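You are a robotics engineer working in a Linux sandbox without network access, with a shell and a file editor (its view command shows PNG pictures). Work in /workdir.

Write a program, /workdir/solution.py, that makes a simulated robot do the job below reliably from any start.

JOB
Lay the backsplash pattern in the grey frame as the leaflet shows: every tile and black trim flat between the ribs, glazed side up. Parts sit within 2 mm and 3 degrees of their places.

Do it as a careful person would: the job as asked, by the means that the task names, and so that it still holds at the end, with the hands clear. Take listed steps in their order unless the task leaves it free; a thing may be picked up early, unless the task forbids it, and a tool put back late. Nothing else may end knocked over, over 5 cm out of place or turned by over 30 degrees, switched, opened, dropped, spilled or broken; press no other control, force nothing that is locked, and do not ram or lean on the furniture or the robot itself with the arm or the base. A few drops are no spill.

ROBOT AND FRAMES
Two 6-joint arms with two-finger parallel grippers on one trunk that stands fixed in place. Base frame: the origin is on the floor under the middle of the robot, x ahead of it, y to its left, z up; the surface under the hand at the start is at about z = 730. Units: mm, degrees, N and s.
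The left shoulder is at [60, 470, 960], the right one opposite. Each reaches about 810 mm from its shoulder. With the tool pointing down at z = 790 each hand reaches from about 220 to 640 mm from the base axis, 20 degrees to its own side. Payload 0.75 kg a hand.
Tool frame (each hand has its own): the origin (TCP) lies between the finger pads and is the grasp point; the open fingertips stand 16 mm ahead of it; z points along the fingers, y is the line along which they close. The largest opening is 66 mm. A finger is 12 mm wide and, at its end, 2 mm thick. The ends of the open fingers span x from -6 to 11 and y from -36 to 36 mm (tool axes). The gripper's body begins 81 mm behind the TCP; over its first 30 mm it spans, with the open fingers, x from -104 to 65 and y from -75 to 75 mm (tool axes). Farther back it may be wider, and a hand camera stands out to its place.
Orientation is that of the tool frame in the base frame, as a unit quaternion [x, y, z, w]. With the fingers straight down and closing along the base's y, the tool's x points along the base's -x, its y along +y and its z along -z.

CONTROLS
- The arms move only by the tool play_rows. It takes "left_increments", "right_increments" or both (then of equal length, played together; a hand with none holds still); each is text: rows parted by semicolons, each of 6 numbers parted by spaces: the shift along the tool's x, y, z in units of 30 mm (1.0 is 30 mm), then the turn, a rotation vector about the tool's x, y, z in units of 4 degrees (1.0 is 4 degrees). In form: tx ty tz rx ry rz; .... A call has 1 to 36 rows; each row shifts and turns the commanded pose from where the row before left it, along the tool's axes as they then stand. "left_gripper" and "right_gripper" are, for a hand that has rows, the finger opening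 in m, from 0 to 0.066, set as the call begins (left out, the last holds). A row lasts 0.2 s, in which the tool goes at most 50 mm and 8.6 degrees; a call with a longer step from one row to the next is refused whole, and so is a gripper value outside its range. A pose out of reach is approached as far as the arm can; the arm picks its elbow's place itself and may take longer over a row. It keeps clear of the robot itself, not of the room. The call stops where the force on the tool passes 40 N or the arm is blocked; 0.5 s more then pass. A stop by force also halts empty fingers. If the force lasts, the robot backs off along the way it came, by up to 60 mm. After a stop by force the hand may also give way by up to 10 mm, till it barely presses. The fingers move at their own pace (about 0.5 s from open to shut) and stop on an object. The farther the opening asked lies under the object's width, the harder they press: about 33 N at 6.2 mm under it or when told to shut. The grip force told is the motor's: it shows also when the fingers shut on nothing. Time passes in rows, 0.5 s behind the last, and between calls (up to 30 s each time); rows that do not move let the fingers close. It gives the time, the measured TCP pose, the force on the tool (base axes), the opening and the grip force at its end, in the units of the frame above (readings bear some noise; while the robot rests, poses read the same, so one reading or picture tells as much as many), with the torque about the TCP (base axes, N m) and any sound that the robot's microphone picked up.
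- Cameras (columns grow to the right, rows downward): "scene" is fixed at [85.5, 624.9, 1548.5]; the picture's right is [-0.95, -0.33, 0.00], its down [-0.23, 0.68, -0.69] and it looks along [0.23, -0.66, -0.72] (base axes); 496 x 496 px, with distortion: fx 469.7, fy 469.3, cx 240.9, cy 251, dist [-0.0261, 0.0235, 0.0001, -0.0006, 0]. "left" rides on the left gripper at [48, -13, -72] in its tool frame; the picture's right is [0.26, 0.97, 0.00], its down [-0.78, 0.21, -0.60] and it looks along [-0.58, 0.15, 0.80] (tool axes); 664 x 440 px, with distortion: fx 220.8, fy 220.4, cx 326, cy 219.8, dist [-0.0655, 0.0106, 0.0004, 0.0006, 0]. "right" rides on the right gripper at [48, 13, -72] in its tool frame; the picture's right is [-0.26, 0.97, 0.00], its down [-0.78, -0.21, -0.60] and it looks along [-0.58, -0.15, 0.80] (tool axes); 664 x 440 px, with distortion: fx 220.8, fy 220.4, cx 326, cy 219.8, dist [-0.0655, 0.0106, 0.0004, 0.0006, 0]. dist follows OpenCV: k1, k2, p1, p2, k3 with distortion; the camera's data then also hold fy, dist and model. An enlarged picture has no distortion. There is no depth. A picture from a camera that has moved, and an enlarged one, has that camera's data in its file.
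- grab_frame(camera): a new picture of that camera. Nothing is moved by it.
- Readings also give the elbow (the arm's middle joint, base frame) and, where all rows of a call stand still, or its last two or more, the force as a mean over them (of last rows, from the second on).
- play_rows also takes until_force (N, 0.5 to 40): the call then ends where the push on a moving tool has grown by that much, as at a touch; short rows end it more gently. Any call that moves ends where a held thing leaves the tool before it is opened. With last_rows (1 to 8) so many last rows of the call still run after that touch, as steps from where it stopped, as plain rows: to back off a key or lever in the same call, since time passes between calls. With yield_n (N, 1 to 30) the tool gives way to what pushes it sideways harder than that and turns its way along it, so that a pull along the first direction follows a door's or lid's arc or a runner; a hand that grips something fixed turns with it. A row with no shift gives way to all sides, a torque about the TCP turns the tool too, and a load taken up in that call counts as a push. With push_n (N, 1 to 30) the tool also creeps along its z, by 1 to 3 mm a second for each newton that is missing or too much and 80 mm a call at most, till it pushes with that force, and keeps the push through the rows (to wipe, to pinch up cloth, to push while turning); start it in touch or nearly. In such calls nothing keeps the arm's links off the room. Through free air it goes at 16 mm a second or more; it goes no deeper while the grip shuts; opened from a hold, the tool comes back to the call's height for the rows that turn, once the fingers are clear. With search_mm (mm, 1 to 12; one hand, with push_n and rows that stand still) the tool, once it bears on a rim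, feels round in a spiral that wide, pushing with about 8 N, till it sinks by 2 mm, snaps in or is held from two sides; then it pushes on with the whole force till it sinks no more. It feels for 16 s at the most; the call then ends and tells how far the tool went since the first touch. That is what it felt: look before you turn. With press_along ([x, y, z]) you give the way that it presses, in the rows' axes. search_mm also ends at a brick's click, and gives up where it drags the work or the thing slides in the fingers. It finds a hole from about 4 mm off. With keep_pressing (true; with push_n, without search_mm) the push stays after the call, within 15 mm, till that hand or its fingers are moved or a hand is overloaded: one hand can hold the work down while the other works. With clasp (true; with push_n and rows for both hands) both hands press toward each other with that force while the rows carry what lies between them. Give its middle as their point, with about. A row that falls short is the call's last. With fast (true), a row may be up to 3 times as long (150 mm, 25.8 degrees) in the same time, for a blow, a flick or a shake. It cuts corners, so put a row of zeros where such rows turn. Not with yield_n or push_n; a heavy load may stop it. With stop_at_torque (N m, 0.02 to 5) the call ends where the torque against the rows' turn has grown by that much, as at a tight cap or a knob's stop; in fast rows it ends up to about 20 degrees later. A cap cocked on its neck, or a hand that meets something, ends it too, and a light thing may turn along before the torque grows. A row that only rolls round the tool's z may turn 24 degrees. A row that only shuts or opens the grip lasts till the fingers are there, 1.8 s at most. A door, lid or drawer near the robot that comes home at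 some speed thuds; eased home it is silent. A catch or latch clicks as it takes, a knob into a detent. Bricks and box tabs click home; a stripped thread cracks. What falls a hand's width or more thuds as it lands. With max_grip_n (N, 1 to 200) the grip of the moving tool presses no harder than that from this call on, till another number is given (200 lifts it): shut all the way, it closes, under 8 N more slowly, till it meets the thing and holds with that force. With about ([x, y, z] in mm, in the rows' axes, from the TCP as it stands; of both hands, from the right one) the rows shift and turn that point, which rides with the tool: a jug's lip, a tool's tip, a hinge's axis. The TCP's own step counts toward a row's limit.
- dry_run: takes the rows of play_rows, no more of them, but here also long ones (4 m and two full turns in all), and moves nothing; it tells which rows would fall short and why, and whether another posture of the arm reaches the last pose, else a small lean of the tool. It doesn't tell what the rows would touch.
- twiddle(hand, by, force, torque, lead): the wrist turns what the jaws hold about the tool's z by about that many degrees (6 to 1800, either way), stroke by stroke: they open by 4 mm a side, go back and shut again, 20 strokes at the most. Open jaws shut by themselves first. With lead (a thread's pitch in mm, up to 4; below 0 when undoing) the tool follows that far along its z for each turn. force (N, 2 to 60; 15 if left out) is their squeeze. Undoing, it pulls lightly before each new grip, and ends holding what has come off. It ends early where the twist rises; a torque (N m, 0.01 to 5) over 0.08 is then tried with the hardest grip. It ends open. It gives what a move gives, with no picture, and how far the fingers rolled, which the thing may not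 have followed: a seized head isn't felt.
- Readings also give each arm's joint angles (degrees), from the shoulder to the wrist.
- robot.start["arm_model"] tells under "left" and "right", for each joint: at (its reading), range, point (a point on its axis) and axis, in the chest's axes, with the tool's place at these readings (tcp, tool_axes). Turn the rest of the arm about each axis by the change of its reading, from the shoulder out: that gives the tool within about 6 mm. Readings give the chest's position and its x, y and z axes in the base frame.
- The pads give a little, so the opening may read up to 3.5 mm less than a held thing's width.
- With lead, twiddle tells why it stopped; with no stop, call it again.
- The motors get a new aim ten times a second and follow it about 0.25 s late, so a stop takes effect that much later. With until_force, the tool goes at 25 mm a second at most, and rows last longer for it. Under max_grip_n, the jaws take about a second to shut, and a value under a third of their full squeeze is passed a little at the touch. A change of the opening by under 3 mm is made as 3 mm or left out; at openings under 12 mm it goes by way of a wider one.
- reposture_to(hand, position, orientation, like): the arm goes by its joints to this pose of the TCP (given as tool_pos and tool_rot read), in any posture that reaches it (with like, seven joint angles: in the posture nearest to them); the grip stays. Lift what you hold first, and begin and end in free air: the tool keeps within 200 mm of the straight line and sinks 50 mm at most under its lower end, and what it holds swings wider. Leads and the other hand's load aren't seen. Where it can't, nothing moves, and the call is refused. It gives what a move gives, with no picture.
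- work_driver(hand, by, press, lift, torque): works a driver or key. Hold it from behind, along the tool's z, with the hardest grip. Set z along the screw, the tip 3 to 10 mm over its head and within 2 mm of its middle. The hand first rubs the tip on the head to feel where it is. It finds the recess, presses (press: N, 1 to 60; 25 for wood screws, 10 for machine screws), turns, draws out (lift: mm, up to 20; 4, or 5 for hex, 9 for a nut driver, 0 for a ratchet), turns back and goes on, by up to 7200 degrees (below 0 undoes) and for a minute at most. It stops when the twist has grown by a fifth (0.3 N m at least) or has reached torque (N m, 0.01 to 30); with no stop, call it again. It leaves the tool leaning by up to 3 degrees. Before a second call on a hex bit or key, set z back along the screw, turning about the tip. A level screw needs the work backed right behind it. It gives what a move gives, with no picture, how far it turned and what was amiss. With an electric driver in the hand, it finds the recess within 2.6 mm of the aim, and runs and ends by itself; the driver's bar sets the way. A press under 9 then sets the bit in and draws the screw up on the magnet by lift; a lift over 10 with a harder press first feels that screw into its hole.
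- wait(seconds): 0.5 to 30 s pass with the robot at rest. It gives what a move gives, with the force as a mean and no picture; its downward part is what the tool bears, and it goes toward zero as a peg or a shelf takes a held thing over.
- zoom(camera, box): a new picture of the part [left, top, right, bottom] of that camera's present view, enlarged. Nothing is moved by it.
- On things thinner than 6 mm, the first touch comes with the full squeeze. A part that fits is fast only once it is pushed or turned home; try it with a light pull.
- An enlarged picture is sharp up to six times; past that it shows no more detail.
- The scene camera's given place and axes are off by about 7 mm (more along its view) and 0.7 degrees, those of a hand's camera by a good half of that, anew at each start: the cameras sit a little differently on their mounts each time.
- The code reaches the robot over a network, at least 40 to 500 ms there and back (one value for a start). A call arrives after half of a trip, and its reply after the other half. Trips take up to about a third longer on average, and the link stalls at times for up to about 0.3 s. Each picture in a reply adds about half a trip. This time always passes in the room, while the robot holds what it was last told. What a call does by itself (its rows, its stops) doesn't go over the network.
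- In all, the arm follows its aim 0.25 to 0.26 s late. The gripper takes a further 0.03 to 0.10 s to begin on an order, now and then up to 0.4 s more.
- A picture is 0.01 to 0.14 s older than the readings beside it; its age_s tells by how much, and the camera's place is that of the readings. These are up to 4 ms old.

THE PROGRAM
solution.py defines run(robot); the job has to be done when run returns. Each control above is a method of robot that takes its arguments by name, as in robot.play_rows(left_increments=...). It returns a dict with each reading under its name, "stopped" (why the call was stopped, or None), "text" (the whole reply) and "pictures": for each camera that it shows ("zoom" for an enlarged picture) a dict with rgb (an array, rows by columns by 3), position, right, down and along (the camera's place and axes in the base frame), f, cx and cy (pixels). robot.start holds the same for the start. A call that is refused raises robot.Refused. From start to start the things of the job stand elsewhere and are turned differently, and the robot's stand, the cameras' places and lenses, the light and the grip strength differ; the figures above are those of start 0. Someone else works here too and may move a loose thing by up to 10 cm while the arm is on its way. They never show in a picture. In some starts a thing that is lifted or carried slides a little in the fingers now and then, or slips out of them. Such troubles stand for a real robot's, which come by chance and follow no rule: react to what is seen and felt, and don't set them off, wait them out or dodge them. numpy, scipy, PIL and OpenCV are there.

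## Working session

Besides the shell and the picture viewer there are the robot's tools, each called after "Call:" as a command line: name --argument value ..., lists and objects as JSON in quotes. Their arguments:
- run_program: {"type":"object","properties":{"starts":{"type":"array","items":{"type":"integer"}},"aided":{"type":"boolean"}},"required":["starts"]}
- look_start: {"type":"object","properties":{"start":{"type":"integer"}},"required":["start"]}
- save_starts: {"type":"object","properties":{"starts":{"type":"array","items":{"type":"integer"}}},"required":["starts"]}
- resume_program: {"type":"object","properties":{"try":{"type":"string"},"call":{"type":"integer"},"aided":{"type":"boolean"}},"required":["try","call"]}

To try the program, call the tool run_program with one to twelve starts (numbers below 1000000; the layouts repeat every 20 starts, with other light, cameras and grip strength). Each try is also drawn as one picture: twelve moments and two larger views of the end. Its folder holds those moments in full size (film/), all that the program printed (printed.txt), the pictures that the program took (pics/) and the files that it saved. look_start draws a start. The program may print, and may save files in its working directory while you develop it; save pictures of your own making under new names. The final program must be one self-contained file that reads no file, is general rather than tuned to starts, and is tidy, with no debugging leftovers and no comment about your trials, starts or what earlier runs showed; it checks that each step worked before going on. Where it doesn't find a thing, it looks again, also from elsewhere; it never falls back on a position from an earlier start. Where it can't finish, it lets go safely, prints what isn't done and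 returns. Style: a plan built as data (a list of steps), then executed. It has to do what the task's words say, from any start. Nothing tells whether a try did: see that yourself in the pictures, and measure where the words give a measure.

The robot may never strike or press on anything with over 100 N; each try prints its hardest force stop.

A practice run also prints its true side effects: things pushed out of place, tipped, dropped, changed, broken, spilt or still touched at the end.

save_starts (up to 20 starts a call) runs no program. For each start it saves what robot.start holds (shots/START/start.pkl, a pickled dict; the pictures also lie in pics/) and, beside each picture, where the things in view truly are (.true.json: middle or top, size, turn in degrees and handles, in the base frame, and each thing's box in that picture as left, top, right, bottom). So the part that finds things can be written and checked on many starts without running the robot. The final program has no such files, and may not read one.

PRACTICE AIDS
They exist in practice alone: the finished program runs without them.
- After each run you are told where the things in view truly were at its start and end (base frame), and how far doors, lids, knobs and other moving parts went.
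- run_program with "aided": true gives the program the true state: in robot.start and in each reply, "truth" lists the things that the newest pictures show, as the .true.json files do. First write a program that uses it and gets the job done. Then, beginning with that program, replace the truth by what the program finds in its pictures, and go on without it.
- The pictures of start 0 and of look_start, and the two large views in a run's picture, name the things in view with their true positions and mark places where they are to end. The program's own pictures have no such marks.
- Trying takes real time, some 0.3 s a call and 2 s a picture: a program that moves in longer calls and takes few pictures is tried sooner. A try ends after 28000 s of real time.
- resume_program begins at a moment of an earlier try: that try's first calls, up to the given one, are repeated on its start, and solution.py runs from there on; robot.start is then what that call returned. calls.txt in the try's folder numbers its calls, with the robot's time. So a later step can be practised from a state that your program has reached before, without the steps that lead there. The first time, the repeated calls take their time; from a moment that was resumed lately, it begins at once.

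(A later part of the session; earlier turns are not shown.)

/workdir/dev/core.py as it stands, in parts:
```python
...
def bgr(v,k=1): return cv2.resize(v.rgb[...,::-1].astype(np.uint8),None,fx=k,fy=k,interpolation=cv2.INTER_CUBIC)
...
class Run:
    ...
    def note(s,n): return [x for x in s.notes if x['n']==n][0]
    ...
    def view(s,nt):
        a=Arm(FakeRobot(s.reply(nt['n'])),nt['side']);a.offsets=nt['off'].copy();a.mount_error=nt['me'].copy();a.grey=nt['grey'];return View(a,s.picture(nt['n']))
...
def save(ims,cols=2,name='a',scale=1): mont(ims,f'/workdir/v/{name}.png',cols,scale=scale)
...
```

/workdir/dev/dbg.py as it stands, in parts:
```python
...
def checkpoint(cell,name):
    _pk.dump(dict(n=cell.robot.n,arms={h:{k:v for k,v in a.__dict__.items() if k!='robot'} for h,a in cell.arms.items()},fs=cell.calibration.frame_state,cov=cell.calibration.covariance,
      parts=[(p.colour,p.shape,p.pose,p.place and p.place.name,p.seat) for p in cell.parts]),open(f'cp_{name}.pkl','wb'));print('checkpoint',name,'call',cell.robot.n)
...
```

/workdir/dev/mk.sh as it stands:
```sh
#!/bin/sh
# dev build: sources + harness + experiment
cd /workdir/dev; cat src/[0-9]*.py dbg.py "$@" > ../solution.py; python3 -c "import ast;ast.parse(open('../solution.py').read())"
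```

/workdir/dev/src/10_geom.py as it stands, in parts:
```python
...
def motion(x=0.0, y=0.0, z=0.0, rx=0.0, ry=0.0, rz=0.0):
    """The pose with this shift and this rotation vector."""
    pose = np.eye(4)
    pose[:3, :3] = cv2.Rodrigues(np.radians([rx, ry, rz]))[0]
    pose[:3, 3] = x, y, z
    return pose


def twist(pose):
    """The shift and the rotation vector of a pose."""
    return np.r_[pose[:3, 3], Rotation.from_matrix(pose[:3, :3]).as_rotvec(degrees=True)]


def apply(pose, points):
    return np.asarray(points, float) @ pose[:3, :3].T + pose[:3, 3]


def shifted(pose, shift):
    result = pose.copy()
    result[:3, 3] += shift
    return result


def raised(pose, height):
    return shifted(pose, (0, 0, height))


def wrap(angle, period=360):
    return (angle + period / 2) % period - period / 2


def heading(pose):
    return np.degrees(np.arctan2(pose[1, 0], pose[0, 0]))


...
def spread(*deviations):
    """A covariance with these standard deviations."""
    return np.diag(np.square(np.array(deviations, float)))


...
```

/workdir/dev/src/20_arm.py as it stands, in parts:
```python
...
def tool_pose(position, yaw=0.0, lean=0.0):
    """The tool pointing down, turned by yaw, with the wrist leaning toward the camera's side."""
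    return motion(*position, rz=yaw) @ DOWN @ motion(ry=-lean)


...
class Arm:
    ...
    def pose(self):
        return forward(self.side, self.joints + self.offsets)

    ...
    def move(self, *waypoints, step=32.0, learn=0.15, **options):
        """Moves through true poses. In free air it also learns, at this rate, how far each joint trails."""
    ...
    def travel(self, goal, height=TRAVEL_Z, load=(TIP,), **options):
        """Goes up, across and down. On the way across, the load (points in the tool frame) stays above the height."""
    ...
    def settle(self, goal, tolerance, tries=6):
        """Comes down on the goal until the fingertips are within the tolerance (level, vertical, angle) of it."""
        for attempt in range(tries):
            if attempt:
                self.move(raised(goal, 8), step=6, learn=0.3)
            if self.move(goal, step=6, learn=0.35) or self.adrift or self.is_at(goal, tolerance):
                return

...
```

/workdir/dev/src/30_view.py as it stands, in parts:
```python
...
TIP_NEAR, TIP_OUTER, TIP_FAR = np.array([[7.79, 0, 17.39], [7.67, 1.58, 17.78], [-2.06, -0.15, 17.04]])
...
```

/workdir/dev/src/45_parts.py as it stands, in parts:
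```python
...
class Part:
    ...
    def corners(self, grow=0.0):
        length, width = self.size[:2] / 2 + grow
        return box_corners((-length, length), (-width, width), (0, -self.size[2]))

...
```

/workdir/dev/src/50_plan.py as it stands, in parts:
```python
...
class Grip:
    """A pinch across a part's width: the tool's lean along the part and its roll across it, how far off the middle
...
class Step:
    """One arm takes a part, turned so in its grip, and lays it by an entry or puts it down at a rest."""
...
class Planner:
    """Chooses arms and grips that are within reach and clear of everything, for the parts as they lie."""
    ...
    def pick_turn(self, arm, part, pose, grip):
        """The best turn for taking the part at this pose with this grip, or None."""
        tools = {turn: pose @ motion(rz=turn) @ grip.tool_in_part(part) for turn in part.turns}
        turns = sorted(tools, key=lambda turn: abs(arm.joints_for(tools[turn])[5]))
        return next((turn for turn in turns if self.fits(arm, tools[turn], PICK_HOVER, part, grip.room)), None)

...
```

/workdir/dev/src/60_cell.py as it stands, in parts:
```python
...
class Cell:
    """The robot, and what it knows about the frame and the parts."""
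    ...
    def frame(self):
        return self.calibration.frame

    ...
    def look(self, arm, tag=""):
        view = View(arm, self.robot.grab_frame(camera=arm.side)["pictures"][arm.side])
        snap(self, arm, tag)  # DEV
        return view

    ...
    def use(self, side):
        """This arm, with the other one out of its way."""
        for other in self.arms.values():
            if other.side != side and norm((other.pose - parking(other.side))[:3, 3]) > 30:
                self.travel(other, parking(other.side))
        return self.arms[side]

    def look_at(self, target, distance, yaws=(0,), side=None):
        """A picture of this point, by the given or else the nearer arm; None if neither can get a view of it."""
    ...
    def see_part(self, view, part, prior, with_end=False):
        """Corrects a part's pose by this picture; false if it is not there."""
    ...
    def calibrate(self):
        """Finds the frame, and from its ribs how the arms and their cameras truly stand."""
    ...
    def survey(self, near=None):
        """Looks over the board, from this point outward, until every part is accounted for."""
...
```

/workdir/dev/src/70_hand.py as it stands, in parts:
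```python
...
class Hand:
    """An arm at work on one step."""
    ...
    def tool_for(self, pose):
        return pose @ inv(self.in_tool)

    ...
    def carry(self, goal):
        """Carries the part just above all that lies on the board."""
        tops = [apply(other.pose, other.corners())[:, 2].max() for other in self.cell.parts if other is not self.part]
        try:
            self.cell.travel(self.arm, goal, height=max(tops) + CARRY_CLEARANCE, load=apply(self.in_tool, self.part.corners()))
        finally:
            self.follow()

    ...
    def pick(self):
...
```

```bash
cd /workdir/dev/src; cat 70_hand.py 80_run.py; cd ..; cat dbg.py core.py e10.py dig.py t10.py tr.py
```

```text
# ---------------------------------------------------------------- handling

class Hand:
    """An arm at work on one step."""

    def __init__(self, cell, step, failures):
        self.cell, self.step, self.part, self.failures = cell, step, step.part, failures
        self.arm = cell.use(step.arm.side)
        self.frame, self.origin, self.in_tool = cell.frame, None, None

    @property
    def holds(self):
        return abs(self.arm.opening - (self.part.size[1] - 1)) < 2.5 + abs(self.step.grip.roll) / 8

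    def tool_for(self, pose):
        return pose @ inv(self.in_tool)

    def follow(self):
        if self.in_tool is not None:
            self.part.pose = self.arm.pose @ self.in_tool

    def move(self, *waypoints, **options):
        stopped = self.arm.move(*waypoints, **options)
        self.follow()
        if stopped:
            raise Failure(f"the {self.arm.side} arm stopped: {stopped}")

    def carry(self, goal):
        """Carries the part just above all that lies on the board."""
        tops = [apply(other.pose, other.corners())[:, 2].max() for other in self.cell.parts if other is not self.part]
        try:
            self.cell.travel(self.arm, goal, height=max(tops) + CARRY_CLEARANCE, load=apply(self.in_tool, self.part.corners()))
        finally:
            self.follow()

    def approach(self):
        """Comes down toward the part, measuring it on the way. A trim is too narrow to show how far away it is, so
        the frame beside it is measured too, and one of its ends is looked at first."""
        cell, arm, part, grip = self.cell, self.arm, self.part, self.step.grip
        in_frame = over_frame(cell.frame, part.pose[:3, 3]) and part.pose[2, 3] < cell.frame[2, 3] + part.size[2] + 8
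        prior = spread(8, 8, 3, 0.7, 0.7, 3)
        if part.is_trim:
            prior = spread(2, 4, 1, 0.3, 0.3, 1) if in_frame else spread(8, 8, 0.15, 0.1, 0.05, 3)

        def find(with_end=False):
            view = cell.look(arm, "pick")
            if part.is_trim:
                cell.see_frame(view)
            if not cell.see_part(view, part, prior, with_end):
                raise Failure("the part is no longer where it was seen")

        over_end = raised(part.pose @ replace(grip, offset=30 - part.size[0] / 2).tool_in_part(part), 50)
        if part.is_trim and not in_frame and arm.reaches(over_end):
            cell.travel(arm, over_end, opening=part.size[1] + grip.room)
            find(with_end=True)
            prior[0, 0] = 0.3
            self.move(self.grasp(50), self.grasp(PICK_HOVER))
        else:
            cell.travel(arm, self.grasp(PICK_HOVER), opening=part.size[1] + grip.room)
        find()
        prior[:2, :2] = np.minimum(prior[:2, :2], 9)
        self.move(self.grasp(12))
        find()

    def grasp(self, height=0.0):
        return raised(self.part.pose @ self.step.grip.tool_in_part(self.part), height)

    def pick(self):
        arm, part = self.arm, self.part
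        part.pose = part.pose @ motion(rz=self.step.turn)
        self.approach()
        arm.settle(self.grasp(), (2.5, 1.2, 2.0))
        say("grasp miss", twist(inv(self.grasp()) @ arm.pose))  # DEV
        reached = arm.is_at(self.grasp(), (5.0, 2.5, 4.0))
        if reached:
            arm.grip(0)
        if not (reached and self.holds):
            self.failures[arm.side, self.step.grip] += 1
            raise Failure("the fingers did not get hold of the part")
        held, self.origin = inv(arm.pose) @ part.pose, arm.pose
        self.in_tool = motion(held[0, 3], 0, held[2, 3], ry=np.degrees(np.arctan2(-held[0, 2], -held[2, 2]))) @ DOWN
        self.move(raised(arm.pose, 25))
        self.see_held(self.cell.look(arm, "lifted"))

    def see_held(self, view):
        """Corrects how the part sits between the fingers."""
        prior = spread(3, 0.7, 0.3, 0.7, 0.4, 0.7) if self.part.is_trim else spread(3, 0.7, 2, 1, 3, 1)
        fit = fit_part(view, self.part, view.from_tool @ self.in_tool, prior)
        say("held", fit.agreeing, fit.visible, "moved", twist(inv(view.from_tool @ self.in_tool) @ fit.pose), self.arm.opening)  # DEV
        if fit.support > 0.5:
            self.in_tool = inv(view.from_tool) @ fit.pose
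        self.follow()

    def look(self, tag="", at_part=True):
        """Measures the frame, and the held part in the same picture; false if the frame does not show in it."""
        if not self.holds:
            raise Failure("the part has left the fingers")
        view = self.cell.look(self.arm, tag)
        if at_part:
            self.see_held(view)
        frame = self.cell.see_frame(view)
        self.frame = self.cell.frame if frame is None else frame
        self.follow()
        return frame is not None

    def release(self):
        self.arm.grip(self.part.size[1] + (10 if self.part.is_trim else 8))
        self.in_tool = None
        self.arm.move(raised(self.arm.pose, 35), step=12, learn=0)

    def let_go(self):
        """After a failure: puts back what is still held, and comes clear."""
        if self.in_tool is not None and self.holds:
            self.arm.travel(raised(self.origin, LAY_HOVER))
            self.arm.move(self.origin, step=6, learn=0)
        self.release()

    def put_down(self):
        rest = self.step.rest
        self.carry(raised(self.tool_for(rest), LAY_HOVER))
        if over_frame(self.frame, rest[:3, 3]):
            self.look("rest")
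        self.move(raised(self.tool_for(rest), 5))
        self.move(raised(self.tool_for(rest), -2), learn=0, step=4)
        self.release()
        self.part.pose = rest

    def tool_at(self, gap, **tipping):
        return self.tool_for(self.frame @ replace(self.step.entry, **tipping).pose(self.part, gap))

    def gap(self):
        """How far the part is from home in its corner of the ribs: along, across and above."""
        entry = self.step.entry
        corner = entry.corner(self.part)
        edge = np.array([corner, corner * (-1, 1, 1)])
        gaps = (apply(inv(self.frame @ entry.seat) @ self.part.pose, edge) - edge) * (*-entry.toward, 1)
        return np.array([gaps[0, 0], gaps[:, 1].max(), gaps[:, 2].min()])

    def land(self, height):
        """Lowers the part beside its corner of the ribs."""
        slack = self.step.entry.slack
        self.arm.settle(self.tool_at((*slack, 9)), (1.5, 2.0, 0.8), tries=3)
        self.follow()
        say("gap above", self.gap())  # DEV
        self.move(self.tool_at((*slack, height)), step=4, learn=0)
        self.look("landed", at_part=not self.part.is_trim)
        say("gap landed", self.gap(), twist(inv(self.frame @ self.step.entry.pose(self.part, (0, 0, 0))) @ self.part.pose)[3:], self.arm.lead)  # DEV

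    def insert_tile(self):
        """Lands a tile and slides it home in small steps, barely touching. True once a picture shows it there."""
        self.land(0.5)
        home, urge = np.array([0.5, 0.5, 2.5]), np.zeros(3)
        for _ in range(10):
            gap = self.gap()
            if gap[:2].min() < -3:
                return False
            if np.all(gap < home):
                self.look("seated")
                say("gap seated", self.gap())  # DEV
                if np.all(self.gap() < home + 0.3) and self.gap()[:2].min() > -3:
                    return True
                continue
            apart = gap > home
            aim = np.where(apart, np.maximum(gap - 3, -0.7) - urge, np.clip(gap, -1.3, 0) - 0.2)
            aim[2] = 0.8 - urge[2]
            if gap[2] > 4 and urge[2] < 2:
                aim[:2] = np.clip(gap[:2], 1.2, self.step.entry.slack)
            self.move(self.tool_at(aim), step=3, learn=0)
            stuck = apart & (self.gap() > gap - 0.4)
            urge = np.where(stuck, np.minimum(urge + 0.8, 3.2), urge * apart / 2)
            home += 0.15 * stuck
            say("gap", self.gap(), "aimed", aim, twist(inv(self.frame @ self.step.entry.pose(self.part, gap)) @ self.part.pose)[3:], self.arm.lead)  # DEV
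        return False

    def insert_trim(self):
        """Lands a trim and presses it lightly while it is pushed against the rib at its end, and then across.
        True if it has sunk to the floor."""
        self.land(-1.0)
        for along, across in ((-3, 3.5), (-7, 2.5), (-7, 3.5), (-7, 2.0)):
            self.move(self.tool_at((along, across, self.gap()[2] - 2)), step=2, learn=0)
            say("gap along", self.gap(), along, self.arm.lead)  # DEV
            if along < -3 and self.gap()[0] < 3.5:
                break
        along, home = self.gap()[0], False
        for across in (-4, -5.5) if -4.5 < along < 3.5 else ():
            self.move(*(self.tool_at((along - 3, aim, -2), pitch=0) for aim in (2, across)), step=1.5, learn=0)
            say("gap across", self.gap(), twist(inv(self.frame @ self.step.entry.seat) @ self.part.pose), self.arm.lead)  # DEV
            home = self.gap()[1] < 2.7 and self.gap()[2] < 2
            if home:
                break
        self.arm.relax()
        return home

    def lookout(self):
        """The tool's pose above the place. A trim is held farther in, where it stands out against the tiles."""
        entry = self.step.entry
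        if not self.part.is_trim:
            return self.tool_at((*entry.slack, LAY_HOVER))
        along = -40 * entry.toward[0] * bool(self.step.grip.offset)
        poses = [self.tool_at((along * share, -40 * share, LAY_HOVER + 18)) for share in (1, 0.6, 0)]
        return next((pose for pose in poses if self.arm.reaches(pose, 1) and clear_of_trunk(self.arm, pose, 14)), poses[-1])

    def lay(self, place):
        """Puts the part into its place, lets go and looks whether it lies flat."""
        cell, part, entry = self.cell, self.part, self.step.entry
        for attempt in range(3):
            if part.is_trim or not attempt:
                self.carry(self.lookout())
                if not self.look("hover"):
                    raise Failure("the frame is no longer where it was seen")
            if part.is_trim:
                self.move(self.tool_at((*entry.slack, LAY_HOVER + 14)))
            if self.insert_trim() if part.is_trim else self.insert_tile():
                break
        self.release()
        part.pose = cell.frame @ entry.seat
        view = None if part.is_trim else cell.look(self.arm, "laid")
        if not (cell.confirm_seat(view, cell.see_frame(view), part, place)
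                or cell.confirm_seat(*cell.view_of_place(place, self.arm.side), part, place)):
            self.failures[self.arm.side, entry.direction] += 1
            say("NOT SEATED")  # DEV



# ---------------------------------------------------------------- the plan

def fill(cell, place):
    """Brings a part to this place, and starts afresh from whatever goes wrong on the way."""
    failures, trouble = Counter(), "it does not lie flat"
    for _ in range(8):
        loose = [part for part in cell.parts if part.kind == place.kind and not part.place]
        strays = [part for part in loose if over_frame(cell.frame, part.pose[:3, 3])]
        step = loose and Planner(cell.arms, cell.frame, cell.parts, failures).next_step(strays or loose, place)
        if not step:
            raise Failure("there is no such part within reach")
        say("STEP", place.name, step.arm.side, step.grip, "call", cell.robot.n, step.entry and (step.entry.toward, step.entry.roll, heading(step.entry.seat)))  # DEV
        hand = Hand(cell, step, failures)
        try:
            hand.pick()
            if step.entry:
                hand.lay(place)
            else:
                hand.put_down()
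        except (Failure, cell.robot.Refused) as failure:
            trouble = str(failure)
            print(f"{place.name}: {trouble}")
            hand.let_go()
            cell.parts.remove(step.part)
            cell.find_frame()
            cell.survey(near=step.part.pose[:3, 3])
        if step.part.place:
            return
    raise Failure(trouble)


def check_pattern(cell):
    """Looks at every laid part once more, and lays again any that is out of its place."""
    unchecked = cell.laid
    while unchecked:
        part = unchecked.pop(0)
        view, frame = cell.view_of_place(part.place)
        if cell.confirm_seat(view, frame, part, part.place):
            unchecked = [other for other in unchecked if other.is_trim or norm((other.pose - part.pose)[:2, 3]) > 110
                         or not cell.confirm_seat(view, frame, other, other.place)]
        else:
            place, part.place = part.place, None
            fill(cell, place)


PLAN = [("find the frame", Cell.calibrate, ()),
        ("find the parts", Cell.survey, ()),
        *((f"lay the {place.name}", fill, (place,)) for place in PLACES),
        ("check the pattern", check_pattern, ())]


def run(robot):
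    cell = Cell(robot)
    for number, (name, action, arguments) in enumerate(PLAN):
        try:
            action(cell, *arguments)
            checkpoint(cell, number)  # DEV
        except (Failure, robot.Refused) as failure:
            print(f"Could not {name}: {failure}. Not done: {', '.join(step[0] for step in PLAN[number:])}.")
            break
    for arm in cell.arms.values():
        arm.travel(parking(arm.side))

# ---- development harness (not part of the final program)
import pickle as _pk, time as _tm, traceback as _tb, copy as _cp
np.set_printoptions(precision=2,suppress=True,linewidth=200)
class Logged:
    def __init__(s,robot,n0=0):
        s._r=robot;s.start=robot.start;s.Refused=robot.Refused;s.log=[('start',{},s._strip(robot.start),0)];s.n=n0;s.last=robot.start
    def _strip(s,r):
        r=dict(r)
        if r.get('pictures'): r['pictures']={k:{a:b for a,b in p.items() if a!='rgb'} for k,p in r['pictures'].items()}
        return r
    def __getattr__(s,name):
        if name.startswith('_'): raise AttributeError(name)
        def f(**kw):
            t=_tm.time();s.n+=1;r=getattr(s._r,name)(**kw);s.log.append((name,dict(kw),s._strip(r),_tm.time()-t))
            if 'left_tool_pos' in r: s.last=r
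            if r.get('stopped'): print('   [stopped]',r['stopped'])
            return r
        return f
    def __reduce__(s): return (dict,())
NOTES=[]
def note(robot,tag,**kw): NOTES.append(dict(n=robot.n,tag=tag,**_cp.deepcopy(kw)))
main=run
def run(robot):
    r=Logged(robot);t=_tm.time()
    try: main(r)
    except Exception: print(_tb.format_exc())
    print('calls',r.n,'real s',round(_tm.time()-t),'robot s',r.last['time_s'])
    _pk.dump((r.log,NOTES),open('log.pkl','wb'))
def say(*a): print('  ',*a)
def snap(cell,arm,tag):
    note(cell.robot,tag,side=arm.side,off=arm.offsets,me=arm.mount_error,grey=arm.grey,frame=cell.frame,cov=cell.calibration.covariance,
         parts=[(p.colour,p.shape,p.pose,p.place and p.place.name,p.seat) for p in cell.parts])
def truth(cell,part,cellpose):
    t=next((l[2]['truth'] for l in cell.robot.log[::-1] if l[2].get('truth')),None)
    if not t or part.is_trim: return ''
    f=[x for l in cell.robot.log for x in l[2].get('truth') or [] if 'frame' in x['name']][-1]
    F=motion(*f['centre'][:2],754,rz=wrap(f['yaw']+90,180));C=F@cellpose
    c=[x for x in t if 'tile' in x['name']]
    if not c: return 'no truth'
    x=min(c,key=lambda x:norm(np.subtract(x['centre'][:2],C[:2,3])))
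    return f"TRUE {apply(inv(C),x['centre'])+(0,0,6)} yaw {wrap(x['yaw']-heading(C),90):.0f} tilt {x['tilt']} frame {f['centre'][:2]} {f['yaw']}"
def checkpoint(cell,name):
    _pk.dump(dict(n=cell.robot.n,arms={h:{k:v for k,v in a.__dict__.items() if k!='robot'} for h,a in cell.arms.items()},fs=cell.calibration.frame_state,cov=cell.calibration.covariance,
      parts=[(p.colour,p.shape,p.pose,p.place and p.place.name,p.seat) for p in cell.parts]),open(f'cp_{name}.pkl','wb'));print('checkpoint',name,'call',cell.robot.n)
def restore(robot,path):
    d=_pk.load(open(path,'rb'));robot.start=_pk.load(open('/workdir/shots/0/start.pkl','rb'));c=Cell(robot);pl={p.name:p for p in itertools.chain(*LEAFLET)}
    for h,a in d['arms'].items(): c.arms[h].__dict__.update(a)
    c.calibration.frame_state=d['fs'];c.calibration.covariance=d['cov'];c.parts=[Part(a,b,p,pl.get(n),s if s is not None or not n else pl[n].pose) for a,b,p,n,s in d['parts']];c.board_end=c.frame[0,3]+150
    for a in c.arms.values():
        a.adrift=True
    return c
import glob,os,pickle,json,sys,time
_d=os.path.dirname(os.path.abspath(__file__))
for _f in sorted(glob.glob(_d+'/src/[0-9]*.py')): exec(compile(open(_f).read(),_f,'exec'))
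from mont import mont
np.set_printoptions(precision=2,suppress=True,linewidth=200)
class FakeRobot:
    def __init__(s,start): s.start=start
def bgr(v,k=1): return cv2.resize(v.rgb[...,::-1].astype(np.uint8),None,fx=k,fy=k,interpolation=cv2.INTER_CUBIC)
def dots(v,im,X,col=(0,0,255),k=1):
    for u in v.project(X[X[:,2]>10]):
        if abs(u).max()<5000: cv2.circle(im,tuple((((u+.5)*k-.5)*16).astype(int)),10,col,-1,cv2.LINE_AA,4)
    return im
def outl(im,m,col=(0,255,0)):
    cv2.drawContours(im,cv2.findContours(m.astype(np.uint8),cv2.RETR_LIST,cv2.CHAIN_APPROX_NONE)[0],-1,col,1);return im
def shot(s): return pickle.load(open(f'/workdir/shots/{s}/start.pkl','rb'))
class Run:
    def __init__(s,n,st=None):
        s.dir=glob.glob(f'/workdir/runs/{n:03d}_start{"*" if st is None else st}')[0];s.log,s.notes=pickle.load(open(s.dir+'/log.pkl','rb'))
        import re;m=re.findall(r'^calls (\d+)',open(s.dir+'/printed.txt').read(),re.M);k=int(m[-1])+1-len(s.log) if m else 0
        s.log=s.log[:1]+[('x',{},{},0)]*k+s.log[1:]
    def note(s,n): return [x for x in s.notes if x['n']==n][0]
    def picture(s,i,cam=None):
        k=cam or list(s.log[i][2]['pictures'])[0];p=dict(s.log[i][2]['pictures'][k]);p['rgb']=cv2.imread(s.file(i,k))[...,::-1].copy();return p
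    def file(s,i,k):
        if i==0: return f'{s.dir}/pics/000_{k}.png'
        fs=sorted((f for f in glob.glob(s.dir+'/pics/*.png') if '/000_' not in f),key=lambda f:int(os.path.basename(f).split('_')[0]))
        return fs[-sum(1 for l in s.log[i:] if l[2].get('pictures'))]
    def reply(s,i):
        while i and 'left_tool_pos' not in s.log[i][2]: i-=1
        return s.log[i][2] if 'left_tool_pos' in s.log[i][2] else shot(0)
    def view(s,nt):
        a=Arm(FakeRobot(s.reply(nt['n'])),nt['side']);a.offsets=nt['off'].copy();a.mount_error=nt['me'].copy();a.grey=nt['grey'];return View(a,s.picture(nt['n']))
    def commands(s,h):
        T=reading(s.log[0][2],h)
        for i,(n,kw,r,_) in enumerate(s.log):
            if n=='play_rows' and h+'_increments' in kw:
                for row in kw[h+'_increments'].split(';'): T=T@motion(*np.array(row.split(),float)*[30,30,30,4,4,4])
                yield i,T,reading(r,h),r
def show_part(v,p,pose,m=None,k=2,crop=True,others=()):
    m=v.covered() if m is None else m
    e=part_edges(v,p,pose,m,others);im=bgr(v,k);dots(v,im,apply(pose,e.points),(0,0,255),k)
    for u in e.find(v,pose,4)[2]: cv2.circle(im,tuple((((u+.5)*k-.5)*16).astype(int)),12,(0,255,0),-1,cv2.LINE_AA,4)
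    outl(im,cv2.resize(m.astype(np.uint8),None,fx=k,fy=k,interpolation=cv2.INTER_NEAREST),(255,128,0))
    if crop:
        u=v.project(apply(pose,e.points));c=((u.clip(0,[im.shape[1]/k,im.shape[0]/k]).min(0)+u.clip(0,[im.shape[1]/k,im.shape[0]/k]).max(0))/2*k).astype(int)
        x0=int(np.clip(c[0]-260,0,max(0,im.shape[1]-520)));y0=int(np.clip(c[1]-220,0,max(0,im.shape[0]-440)));im=im[y0:y0+440,x0:x0+520]
    return im
def say(*a): print('  ',*a)
PL={p.name:p for p in itertools.chain(*LEAFLET)}
def parts_of(nt): return [Part(a,b,p.copy(),PL.get(n),s if s is not None or not n else PL[n].pose) for a,b,p,n,s in nt['parts']]
def save(ims,cols=2,name='a',scale=1): mont(ims,f'/workdir/v/{name}.png',cols,scale=scale)
def show_edges(v,pose,sets,k=2,reach=3):
    im=bgr(v,k)
    for e in sets:
        X=apply(pose,e.points);ok=(X[:,2]>15)&(norm(X,axis=1)<2.3*v.focal)&~v.at(e.hidden,v.project(X));dots(v,im,X[ok],(0,0,255),k)
        for u in e.find(v,pose,reach)[2]: cv2.circle(im,tuple((((u+.5)*k-.5)*16).astype(int)),12,(0,255,0),-1,cv2.LINE_AA,4)
    return im

def main(robot):
    import glob
    d=RESUME
    robot.n=_pk.load(open(d,'rb'))['n']
    cell=restore(robot,d)
    k=int(d.split('cp_')[1].split('.')[0])
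    for number,(name,action,arguments) in list(enumerate(PLAN))[k+1:]:
        try:
            action(cell,*arguments);checkpoint(cell,number)
        except Failure as f:
            print('Could not',name,f);break
    for arm in cell.arms.values(): arm.travel(parking(arm.side))
import sys,glob,re
for d in sorted(glob.glob(f'/workdir/runs/{int(sys.argv[1]):03d}_start{sys.argv[2] if len(sys.argv)>2 else "*"}')):
    L=open(d+'/printed.txt').read().split('\n');print('==',d.split('/')[-1],[l for l in L if l.startswith('calls')])
    step=''
    for l in L:
        if l.startswith('   STEP'): step=re.sub(r'Grip\(lean=(.*), offset=(.*), roll=(.*), room=(.*?)\)',r'\1/\2/\3',l[8:]).replace('np.float64','').replace('array','').replace(' tile at row ',' r').replace(', column ','c')[:90]
        elif 'NOT SEATED' in l: print('  ',step,'=> NOT SEATED',seat)
        elif l.startswith('   SEAT'): seat=l[l.index('['):][:100]
        elif l and not l.startswith(('   ','checkpoint','calls')): print('  ',step,'=>',l[l.find(':')+1:][:70] if not l.startswith('Could') else l[:90])
from core import *
def world(fx,fy,fyaw=0):
    F=motion(fx,fy,754,rz=fyaw);P=[]
    def add(c,s,x,y,yaw=0): P.append(Part(c,s,motion(fx+x,fy+y,742+SIZES[s][2],rz=yaw)))
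    for c,x,y in(('white',-168,239),('white',-50,239),('green',68,239),('green',-168,322),('white',-50,322),('green',68,322),('green',-50,405),('white',68,405)): add(c,'long',x,y)
    for c,x,y in(('blue',-170,-325),('blue',-90,-325),('yellow',-10,-325),('blue',70,-325),('blue',-170,-405),('yellow',-90,-405),('white',-10,-405),('white',70,-405)): add(c,'square',x,y)
    for y in(-207,-253): add('black','short trim',-5,y)
    for x in(-156,-201): add('black','long trim',x,0,90)
    return F,P
if __name__=='__main__':
  arms={h:Arm(FakeRobot(shot(0)),h) for h in SIDES}
  for fx,fy,*fa in eval(sys.argv[1]):
    F,P=world(fx,fy,*fa);print('==',fx,fy)
    for place in PLACES:
        t=time.time();out='';c=[p for p in P if not p.place and p.kind==place.kind]
        for k in range(3):
            s=Planner(arms,F,P,Counter()).next_step(c,place)
            if not s: out+=' NONE';c[0].pose=F@place.pose;c[0].place=place;break
            g=s.grip;out+=f' | {s.arm.side} {g.lean}/{g.offset}/{g.roll}/{g.room}'
            if s.entry:
                e=s.entry;out+=f' roll {e.roll} yaw {heading(e.seat):.0f} to {e.toward} q {s.arm.joints_for(F@e.pose(s.part,(0,0,0))@g.tool_in_part(s.part)).round()[[1,2,4,5]]}';s.part.pose=F@place.pose;s.part.place=place;s.part.seat=place.pose;break
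            s.part.pose=s.rest;out+=f' at {twist(inv(F)@s.rest)[[0,1,2,5]].round()}';c=[s.part]
        if len(sys.argv)>2 or 'trim' in place.name or 'NONE' in out or ' at ' in out: print(f'{place.name[-22:]:22s} {time.time()-t:4.1f}s',out)
from core import *
r=Run(int(sys.argv[1]),int(sys.argv[2]));a,b=int(sys.argv[3]),int(sys.argv[4])
cmd={h:reading(shot(0) if 'left_tool_pos' not in r.log[0][2] else r.log[0][2],h) for h in SIDES}
for i,(n,kw,rep,_) in enumerate(r.log):
    if n=='reposture_to':
        cmd[kw['hand']]=motion(*kw['position']);cmd[kw['hand']][:3,:3]=Rotation.from_quat(kw['orientation']).as_matrix()
    for h in SIDES:
        if n=='play_rows' and h+'_increments' in kw:
            rows=kw[h+'_increments'].split(';')
            for row in rows: cmd[h]=cmd[h]@motion(*np.array(row.split(),float)*[30,30,30,4,4,4])
            T=reading(rep,h)
            if a<=i<=b: print(i,h[0],len(rows),'pos',T[:3,3].round(1),'cmd-',(cmd[h]-T)[:3,3].round(1),'q',inverse(h,T).round(1),'lead',(inverse(h,cmd[h])-inverse(h,T)).round(1),'F',np.round(rep[h+'_ft_force']).astype(int),rep[h+'_opening'],(rep['stopped'] or '')[:20], 'SHORT' if 'short' in rep['text'].split('truth')[0][:400] else '')
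            if rep['stopped']: cmd[h]=T
```

View /workdir/start0/pics/000_scene.png

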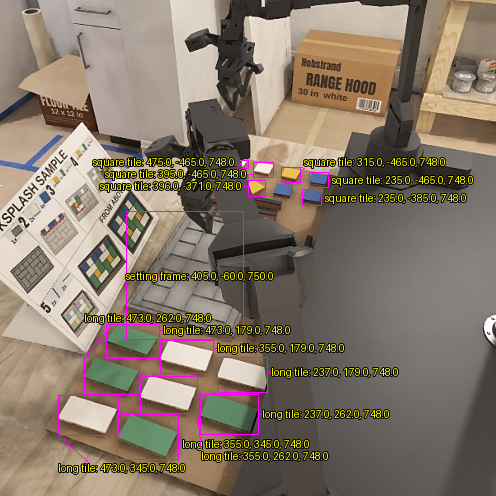

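```bash
cd /workdir/dev; cat e20.py; cat mont.py; python3 - <<'E'
from core import *
r=Run(17,13)
print([(n['n'],n['tag']) for n in r.notes if n['n']>800])
E
```

```text
def main(robot):
    cell=Cell(robot);cell.calibrate();cell.survey();checkpoint(cell,1)
    part=max((p for p in cell.parts if p.shape=='long trim'),key=lambda p:p.pose[0,3])
    for lean,offset,roll in ((0,-30,0),(0,-50,0),(0,-70,0),(31,-30,0),(31,-45,0),(31,-60,0),(31,-75,0),(31,-45,22),(16,-60,22)):
        grip=Grip(lean,offset);pl=Planner(cell.arms,cell.frame,cell.parts,Counter());arm=cell.arms['left']
        turn=pl.pick_turn(arm,part,part.pose,grip)
        if turn is None: print('no turn',grip);continue
        hand=Hand(cell,Step(0,arm,part,grip,turn),Counter())
        try:
            hand.pick();home=part.pose.copy();it=hand.in_tool.copy()
            hand.move(raised(arm.pose,15));hand.move(hand.tool_for(part.pose@motion(rx=roll*np.sign(part.pose[0,1]))))
            for k in range(3):
                v=cell.look(arm,'torque');f=fit_part(v,part,v.from_tool@it,spread(3,.7,.3,.7,4,.7))
                print('TORQUE',grip,roll,k,f.agreeing,f.visible,twist(inv(v.from_tool@it)@f.pose),robot.last['left_finger_force'])
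                if k==0: hand.move(shifted(arm.pose,(40,0,10)),arm.pose,step=40)
                if k==1: robot.wait(seconds=15)
            hand.move(raised(hand.origin,10));hand.move(raised(hand.origin,-1),step=4,learn=0);pose=hand.origin@it;hand.release();part.pose=pose
        except Failure as f:
            print('fail',f);hand.let_go();break
import sys,cv2,numpy as np
def mont(files,out,cols=2,rot=False,scale=1):
    a=[]
    for f in files:
        x=cv2.imread(f) if isinstance(f,str) else f
        if rot and x.shape[1]>x.shape[0]: x=cv2.rotate(x,cv2.ROTATE_180)
        if scale!=1: x=cv2.resize(x,None,fx=scale,fy=scale,interpolation=cv2.INTER_AREA if scale<1 else cv2.INTER_CUBIC)
        a.append(x)
    H=max(x.shape[0] for x in a);W=max(x.shape[1] for x in a)
    a=[cv2.copyMakeBorder(x,0,H-x.shape[0]+2,0,W-x.shape[1]+2,cv2.BORDER_CONSTANT) for x in a]
    while len(a)%cols:a.append(a[0]*0)
    cv2.imwrite(out,np.vstack([np.hstack(a[i:i+cols]) for i in range(0,len(a),cols)]))
if __name__=='__main__':
    mont(sys.argv[3:],sys.argv[1],int(sys.argv[2]))
[(801, 'at'), (803, 'at'), (805, 'pick'), (807, 'pick'), (809, 'pick'), (815, 'lifted'), (820, 'at'), (822, 'at'), (824, 'at'), (826, 'at'), (829, 'at'), (831, 'at'), (834, 'at'), (836, 'at'), (838, 'at'), (840, 'at'), (843, 'at'), (845, 'at'), (847, 'at'), (849, 'at'), (852, 'at'), (854, 'at'), (856, 'at'), (859, 'at'), (862, 'at'), (865, 'at'), (867, 'at'), (870, 'at'), (873, 'at'), (875, 'at'), (877, 'at'), (880, 'at'), (882, 'at'), (884, 'at'), (886, 'at'), (888, 'at'), (891, 'at'), (893, 'at'), (895, 'at'), (898, 'at'), (900, 'at'), (902, 'at'), (904, 'pick'), (906, 'pick'), (908, 'pick'), (912, 'lifted'), (917, 'at'), (919, 'at'), (921, 'at'), (924, 'at'), (927, 'at'), (930, 'at'), (933, 'at'), (935, 'at'),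 (937, 'at'), (939, 'at'), (942, 'at'), (944, 'at'), (946, 'at'), (948, 'at'), (951, 'at'), (954, 'at'), (957, 'at'), (959, 'at'), (961, 'at'), (964, 'at'), (967, 'at'), (970, 'at'), (972, 'at'), (974, 'at'), (976, 'at'), (979, 'at'), (981, 'at'), (983, 'at'), (985, 'at'), (987, 'at'), (990, 'at'), (992, 'at'), (994, 'at'), (997, 'at'), (999, 'at'), (1001, 'at')]
```

```bash
cd /workdir/dev; cat > e21.py <<'E'
def drag_test(cell,part,arm,shift,depth,opening,lean):
    def tool(pose,h):
        g=pose@tool_pose((0,0,0),lean=lean);low=apply(g,[TIP_NEAR,TIP_FAR]);low=low[low[:,2].argmin()]
        return shifted(g,pose[:3,3]-low+(0,0,h))
    if part.pose[0,0]<0: part.pose=part.pose@motion(rz=180)
    cell.use(arm.side);cell.travel(arm,tool(part.pose,40),opening=40)
    v=cell.look(arm,'drag');cell.see_part(v,part,spread(8,8,.15,.1,.05,3));p0=part.pose.copy()
    arm.grip(opening);arm.settle(tool(p0,4),(1.5,1.5,1.5));arm.move(tool(p0,-depth),step=3,learn=0);a=arm.pose;f=cell.robot.last[arm.side+'_ft_force']
    arm.move(tool(shifted(p0,shift),-depth),step=3,learn=0);b=arm.pose;f2=cell.robot.last[arm.side+'_ft_force']
    arm.move(raised(arm.pose,40),step=10,learn=0);arm.grip(40)
    part.pose=shifted(p0,np.multiply(shift,.5));v=cell.look(arm,'drag');ok=cell.see_part(v,part,spread(10,10,.15,.1,.05,8))
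    print('DRAG',part.shape,shift,depth,opening,lean,'z',(a-tool(p0,0))[2,3].round(1),'hand',(b-a)[:3,3],'part',ok,(part.pose-p0)[:3,3],round(wrap(heading(part.pose)-heading(p0)),1),f,f2)
def main(robot):
    cell=Cell(robot);cell.calibrate();cell.survey();checkpoint(cell,1)
    F=cell.frame[:2,3]
    part=min((p for p in cell.parts if p.shape=='long'),key=lambda p:norm(p.pose[:2,3]-F-(-50,200)))
    L,R=cell.arms['left'],cell.arms['right']
    for k,(depth,opening,lean) in enumerate(((3,0,0),(6,0,0),(3,25,0),(6,25,0),(10,25,0),(5,25,25))):
        drag_test(cell,part,L,(0,-15*(-1)**k,0),depth,opening,lean)
    part=max((p for p in cell.parts if p.shape=='short trim'),key=lambda p:p.pose[1,3])
    for k,(depth,opening,lean) in enumerate(((3,0,0),(6,0,0),(5,0,30))):
        drag_test(cell,part,R,(-20*(-1)**k,0,0),depth,opening,lean)
    # put a short trim on its side on the ribs and the other on the board
    for part,spot,roll in zip(sorted((p for p in cell.parts if p.shape=='short trim'),key=lambda p:-p.pose[1,3]),(cell.frame@motion(-20,-60,5,rz=-20),motion(F[0]-20,F[1]-230,742,rz=10)),(-42,42)):
        grip=Grip(0,0);turn=Planner(cell.arms,cell.frame,cell.parts,Counter()).pick_turn(R,part,part.pose,grip)
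        hand=Hand(cell,Step(0,R,part,grip,turn),Counter());hand.pick()
        if part.pose[0,0]<0: print('reversed')
        rest=spot@motion(rx=roll)@motion(z=22);rest=raised(rest,spot[2,3]+3-apply(rest,part.corners())[:,2].min())
        hand.carry(raised(hand.tool_for(rest),10));hand.move(hand.tool_for(rest),step=4);R.grip(45);R.move(R.pose@motion(z=-40));hand.in_tool=None
        print('lying',twist(spot),roll)
        for d,yaw in ((330,0),(200,0),(150,60),(150,-60)): cell.look_at(spot[:3,3],d,(yaw,),'right')
E
./mk.sh e21.py; python3 - <<'E'
from core import *
r=Run(17,13)
save([bgr(r.view(r.note(n))) for n in (822,826,919,924)],2)
E
```

```text
(no output)
```

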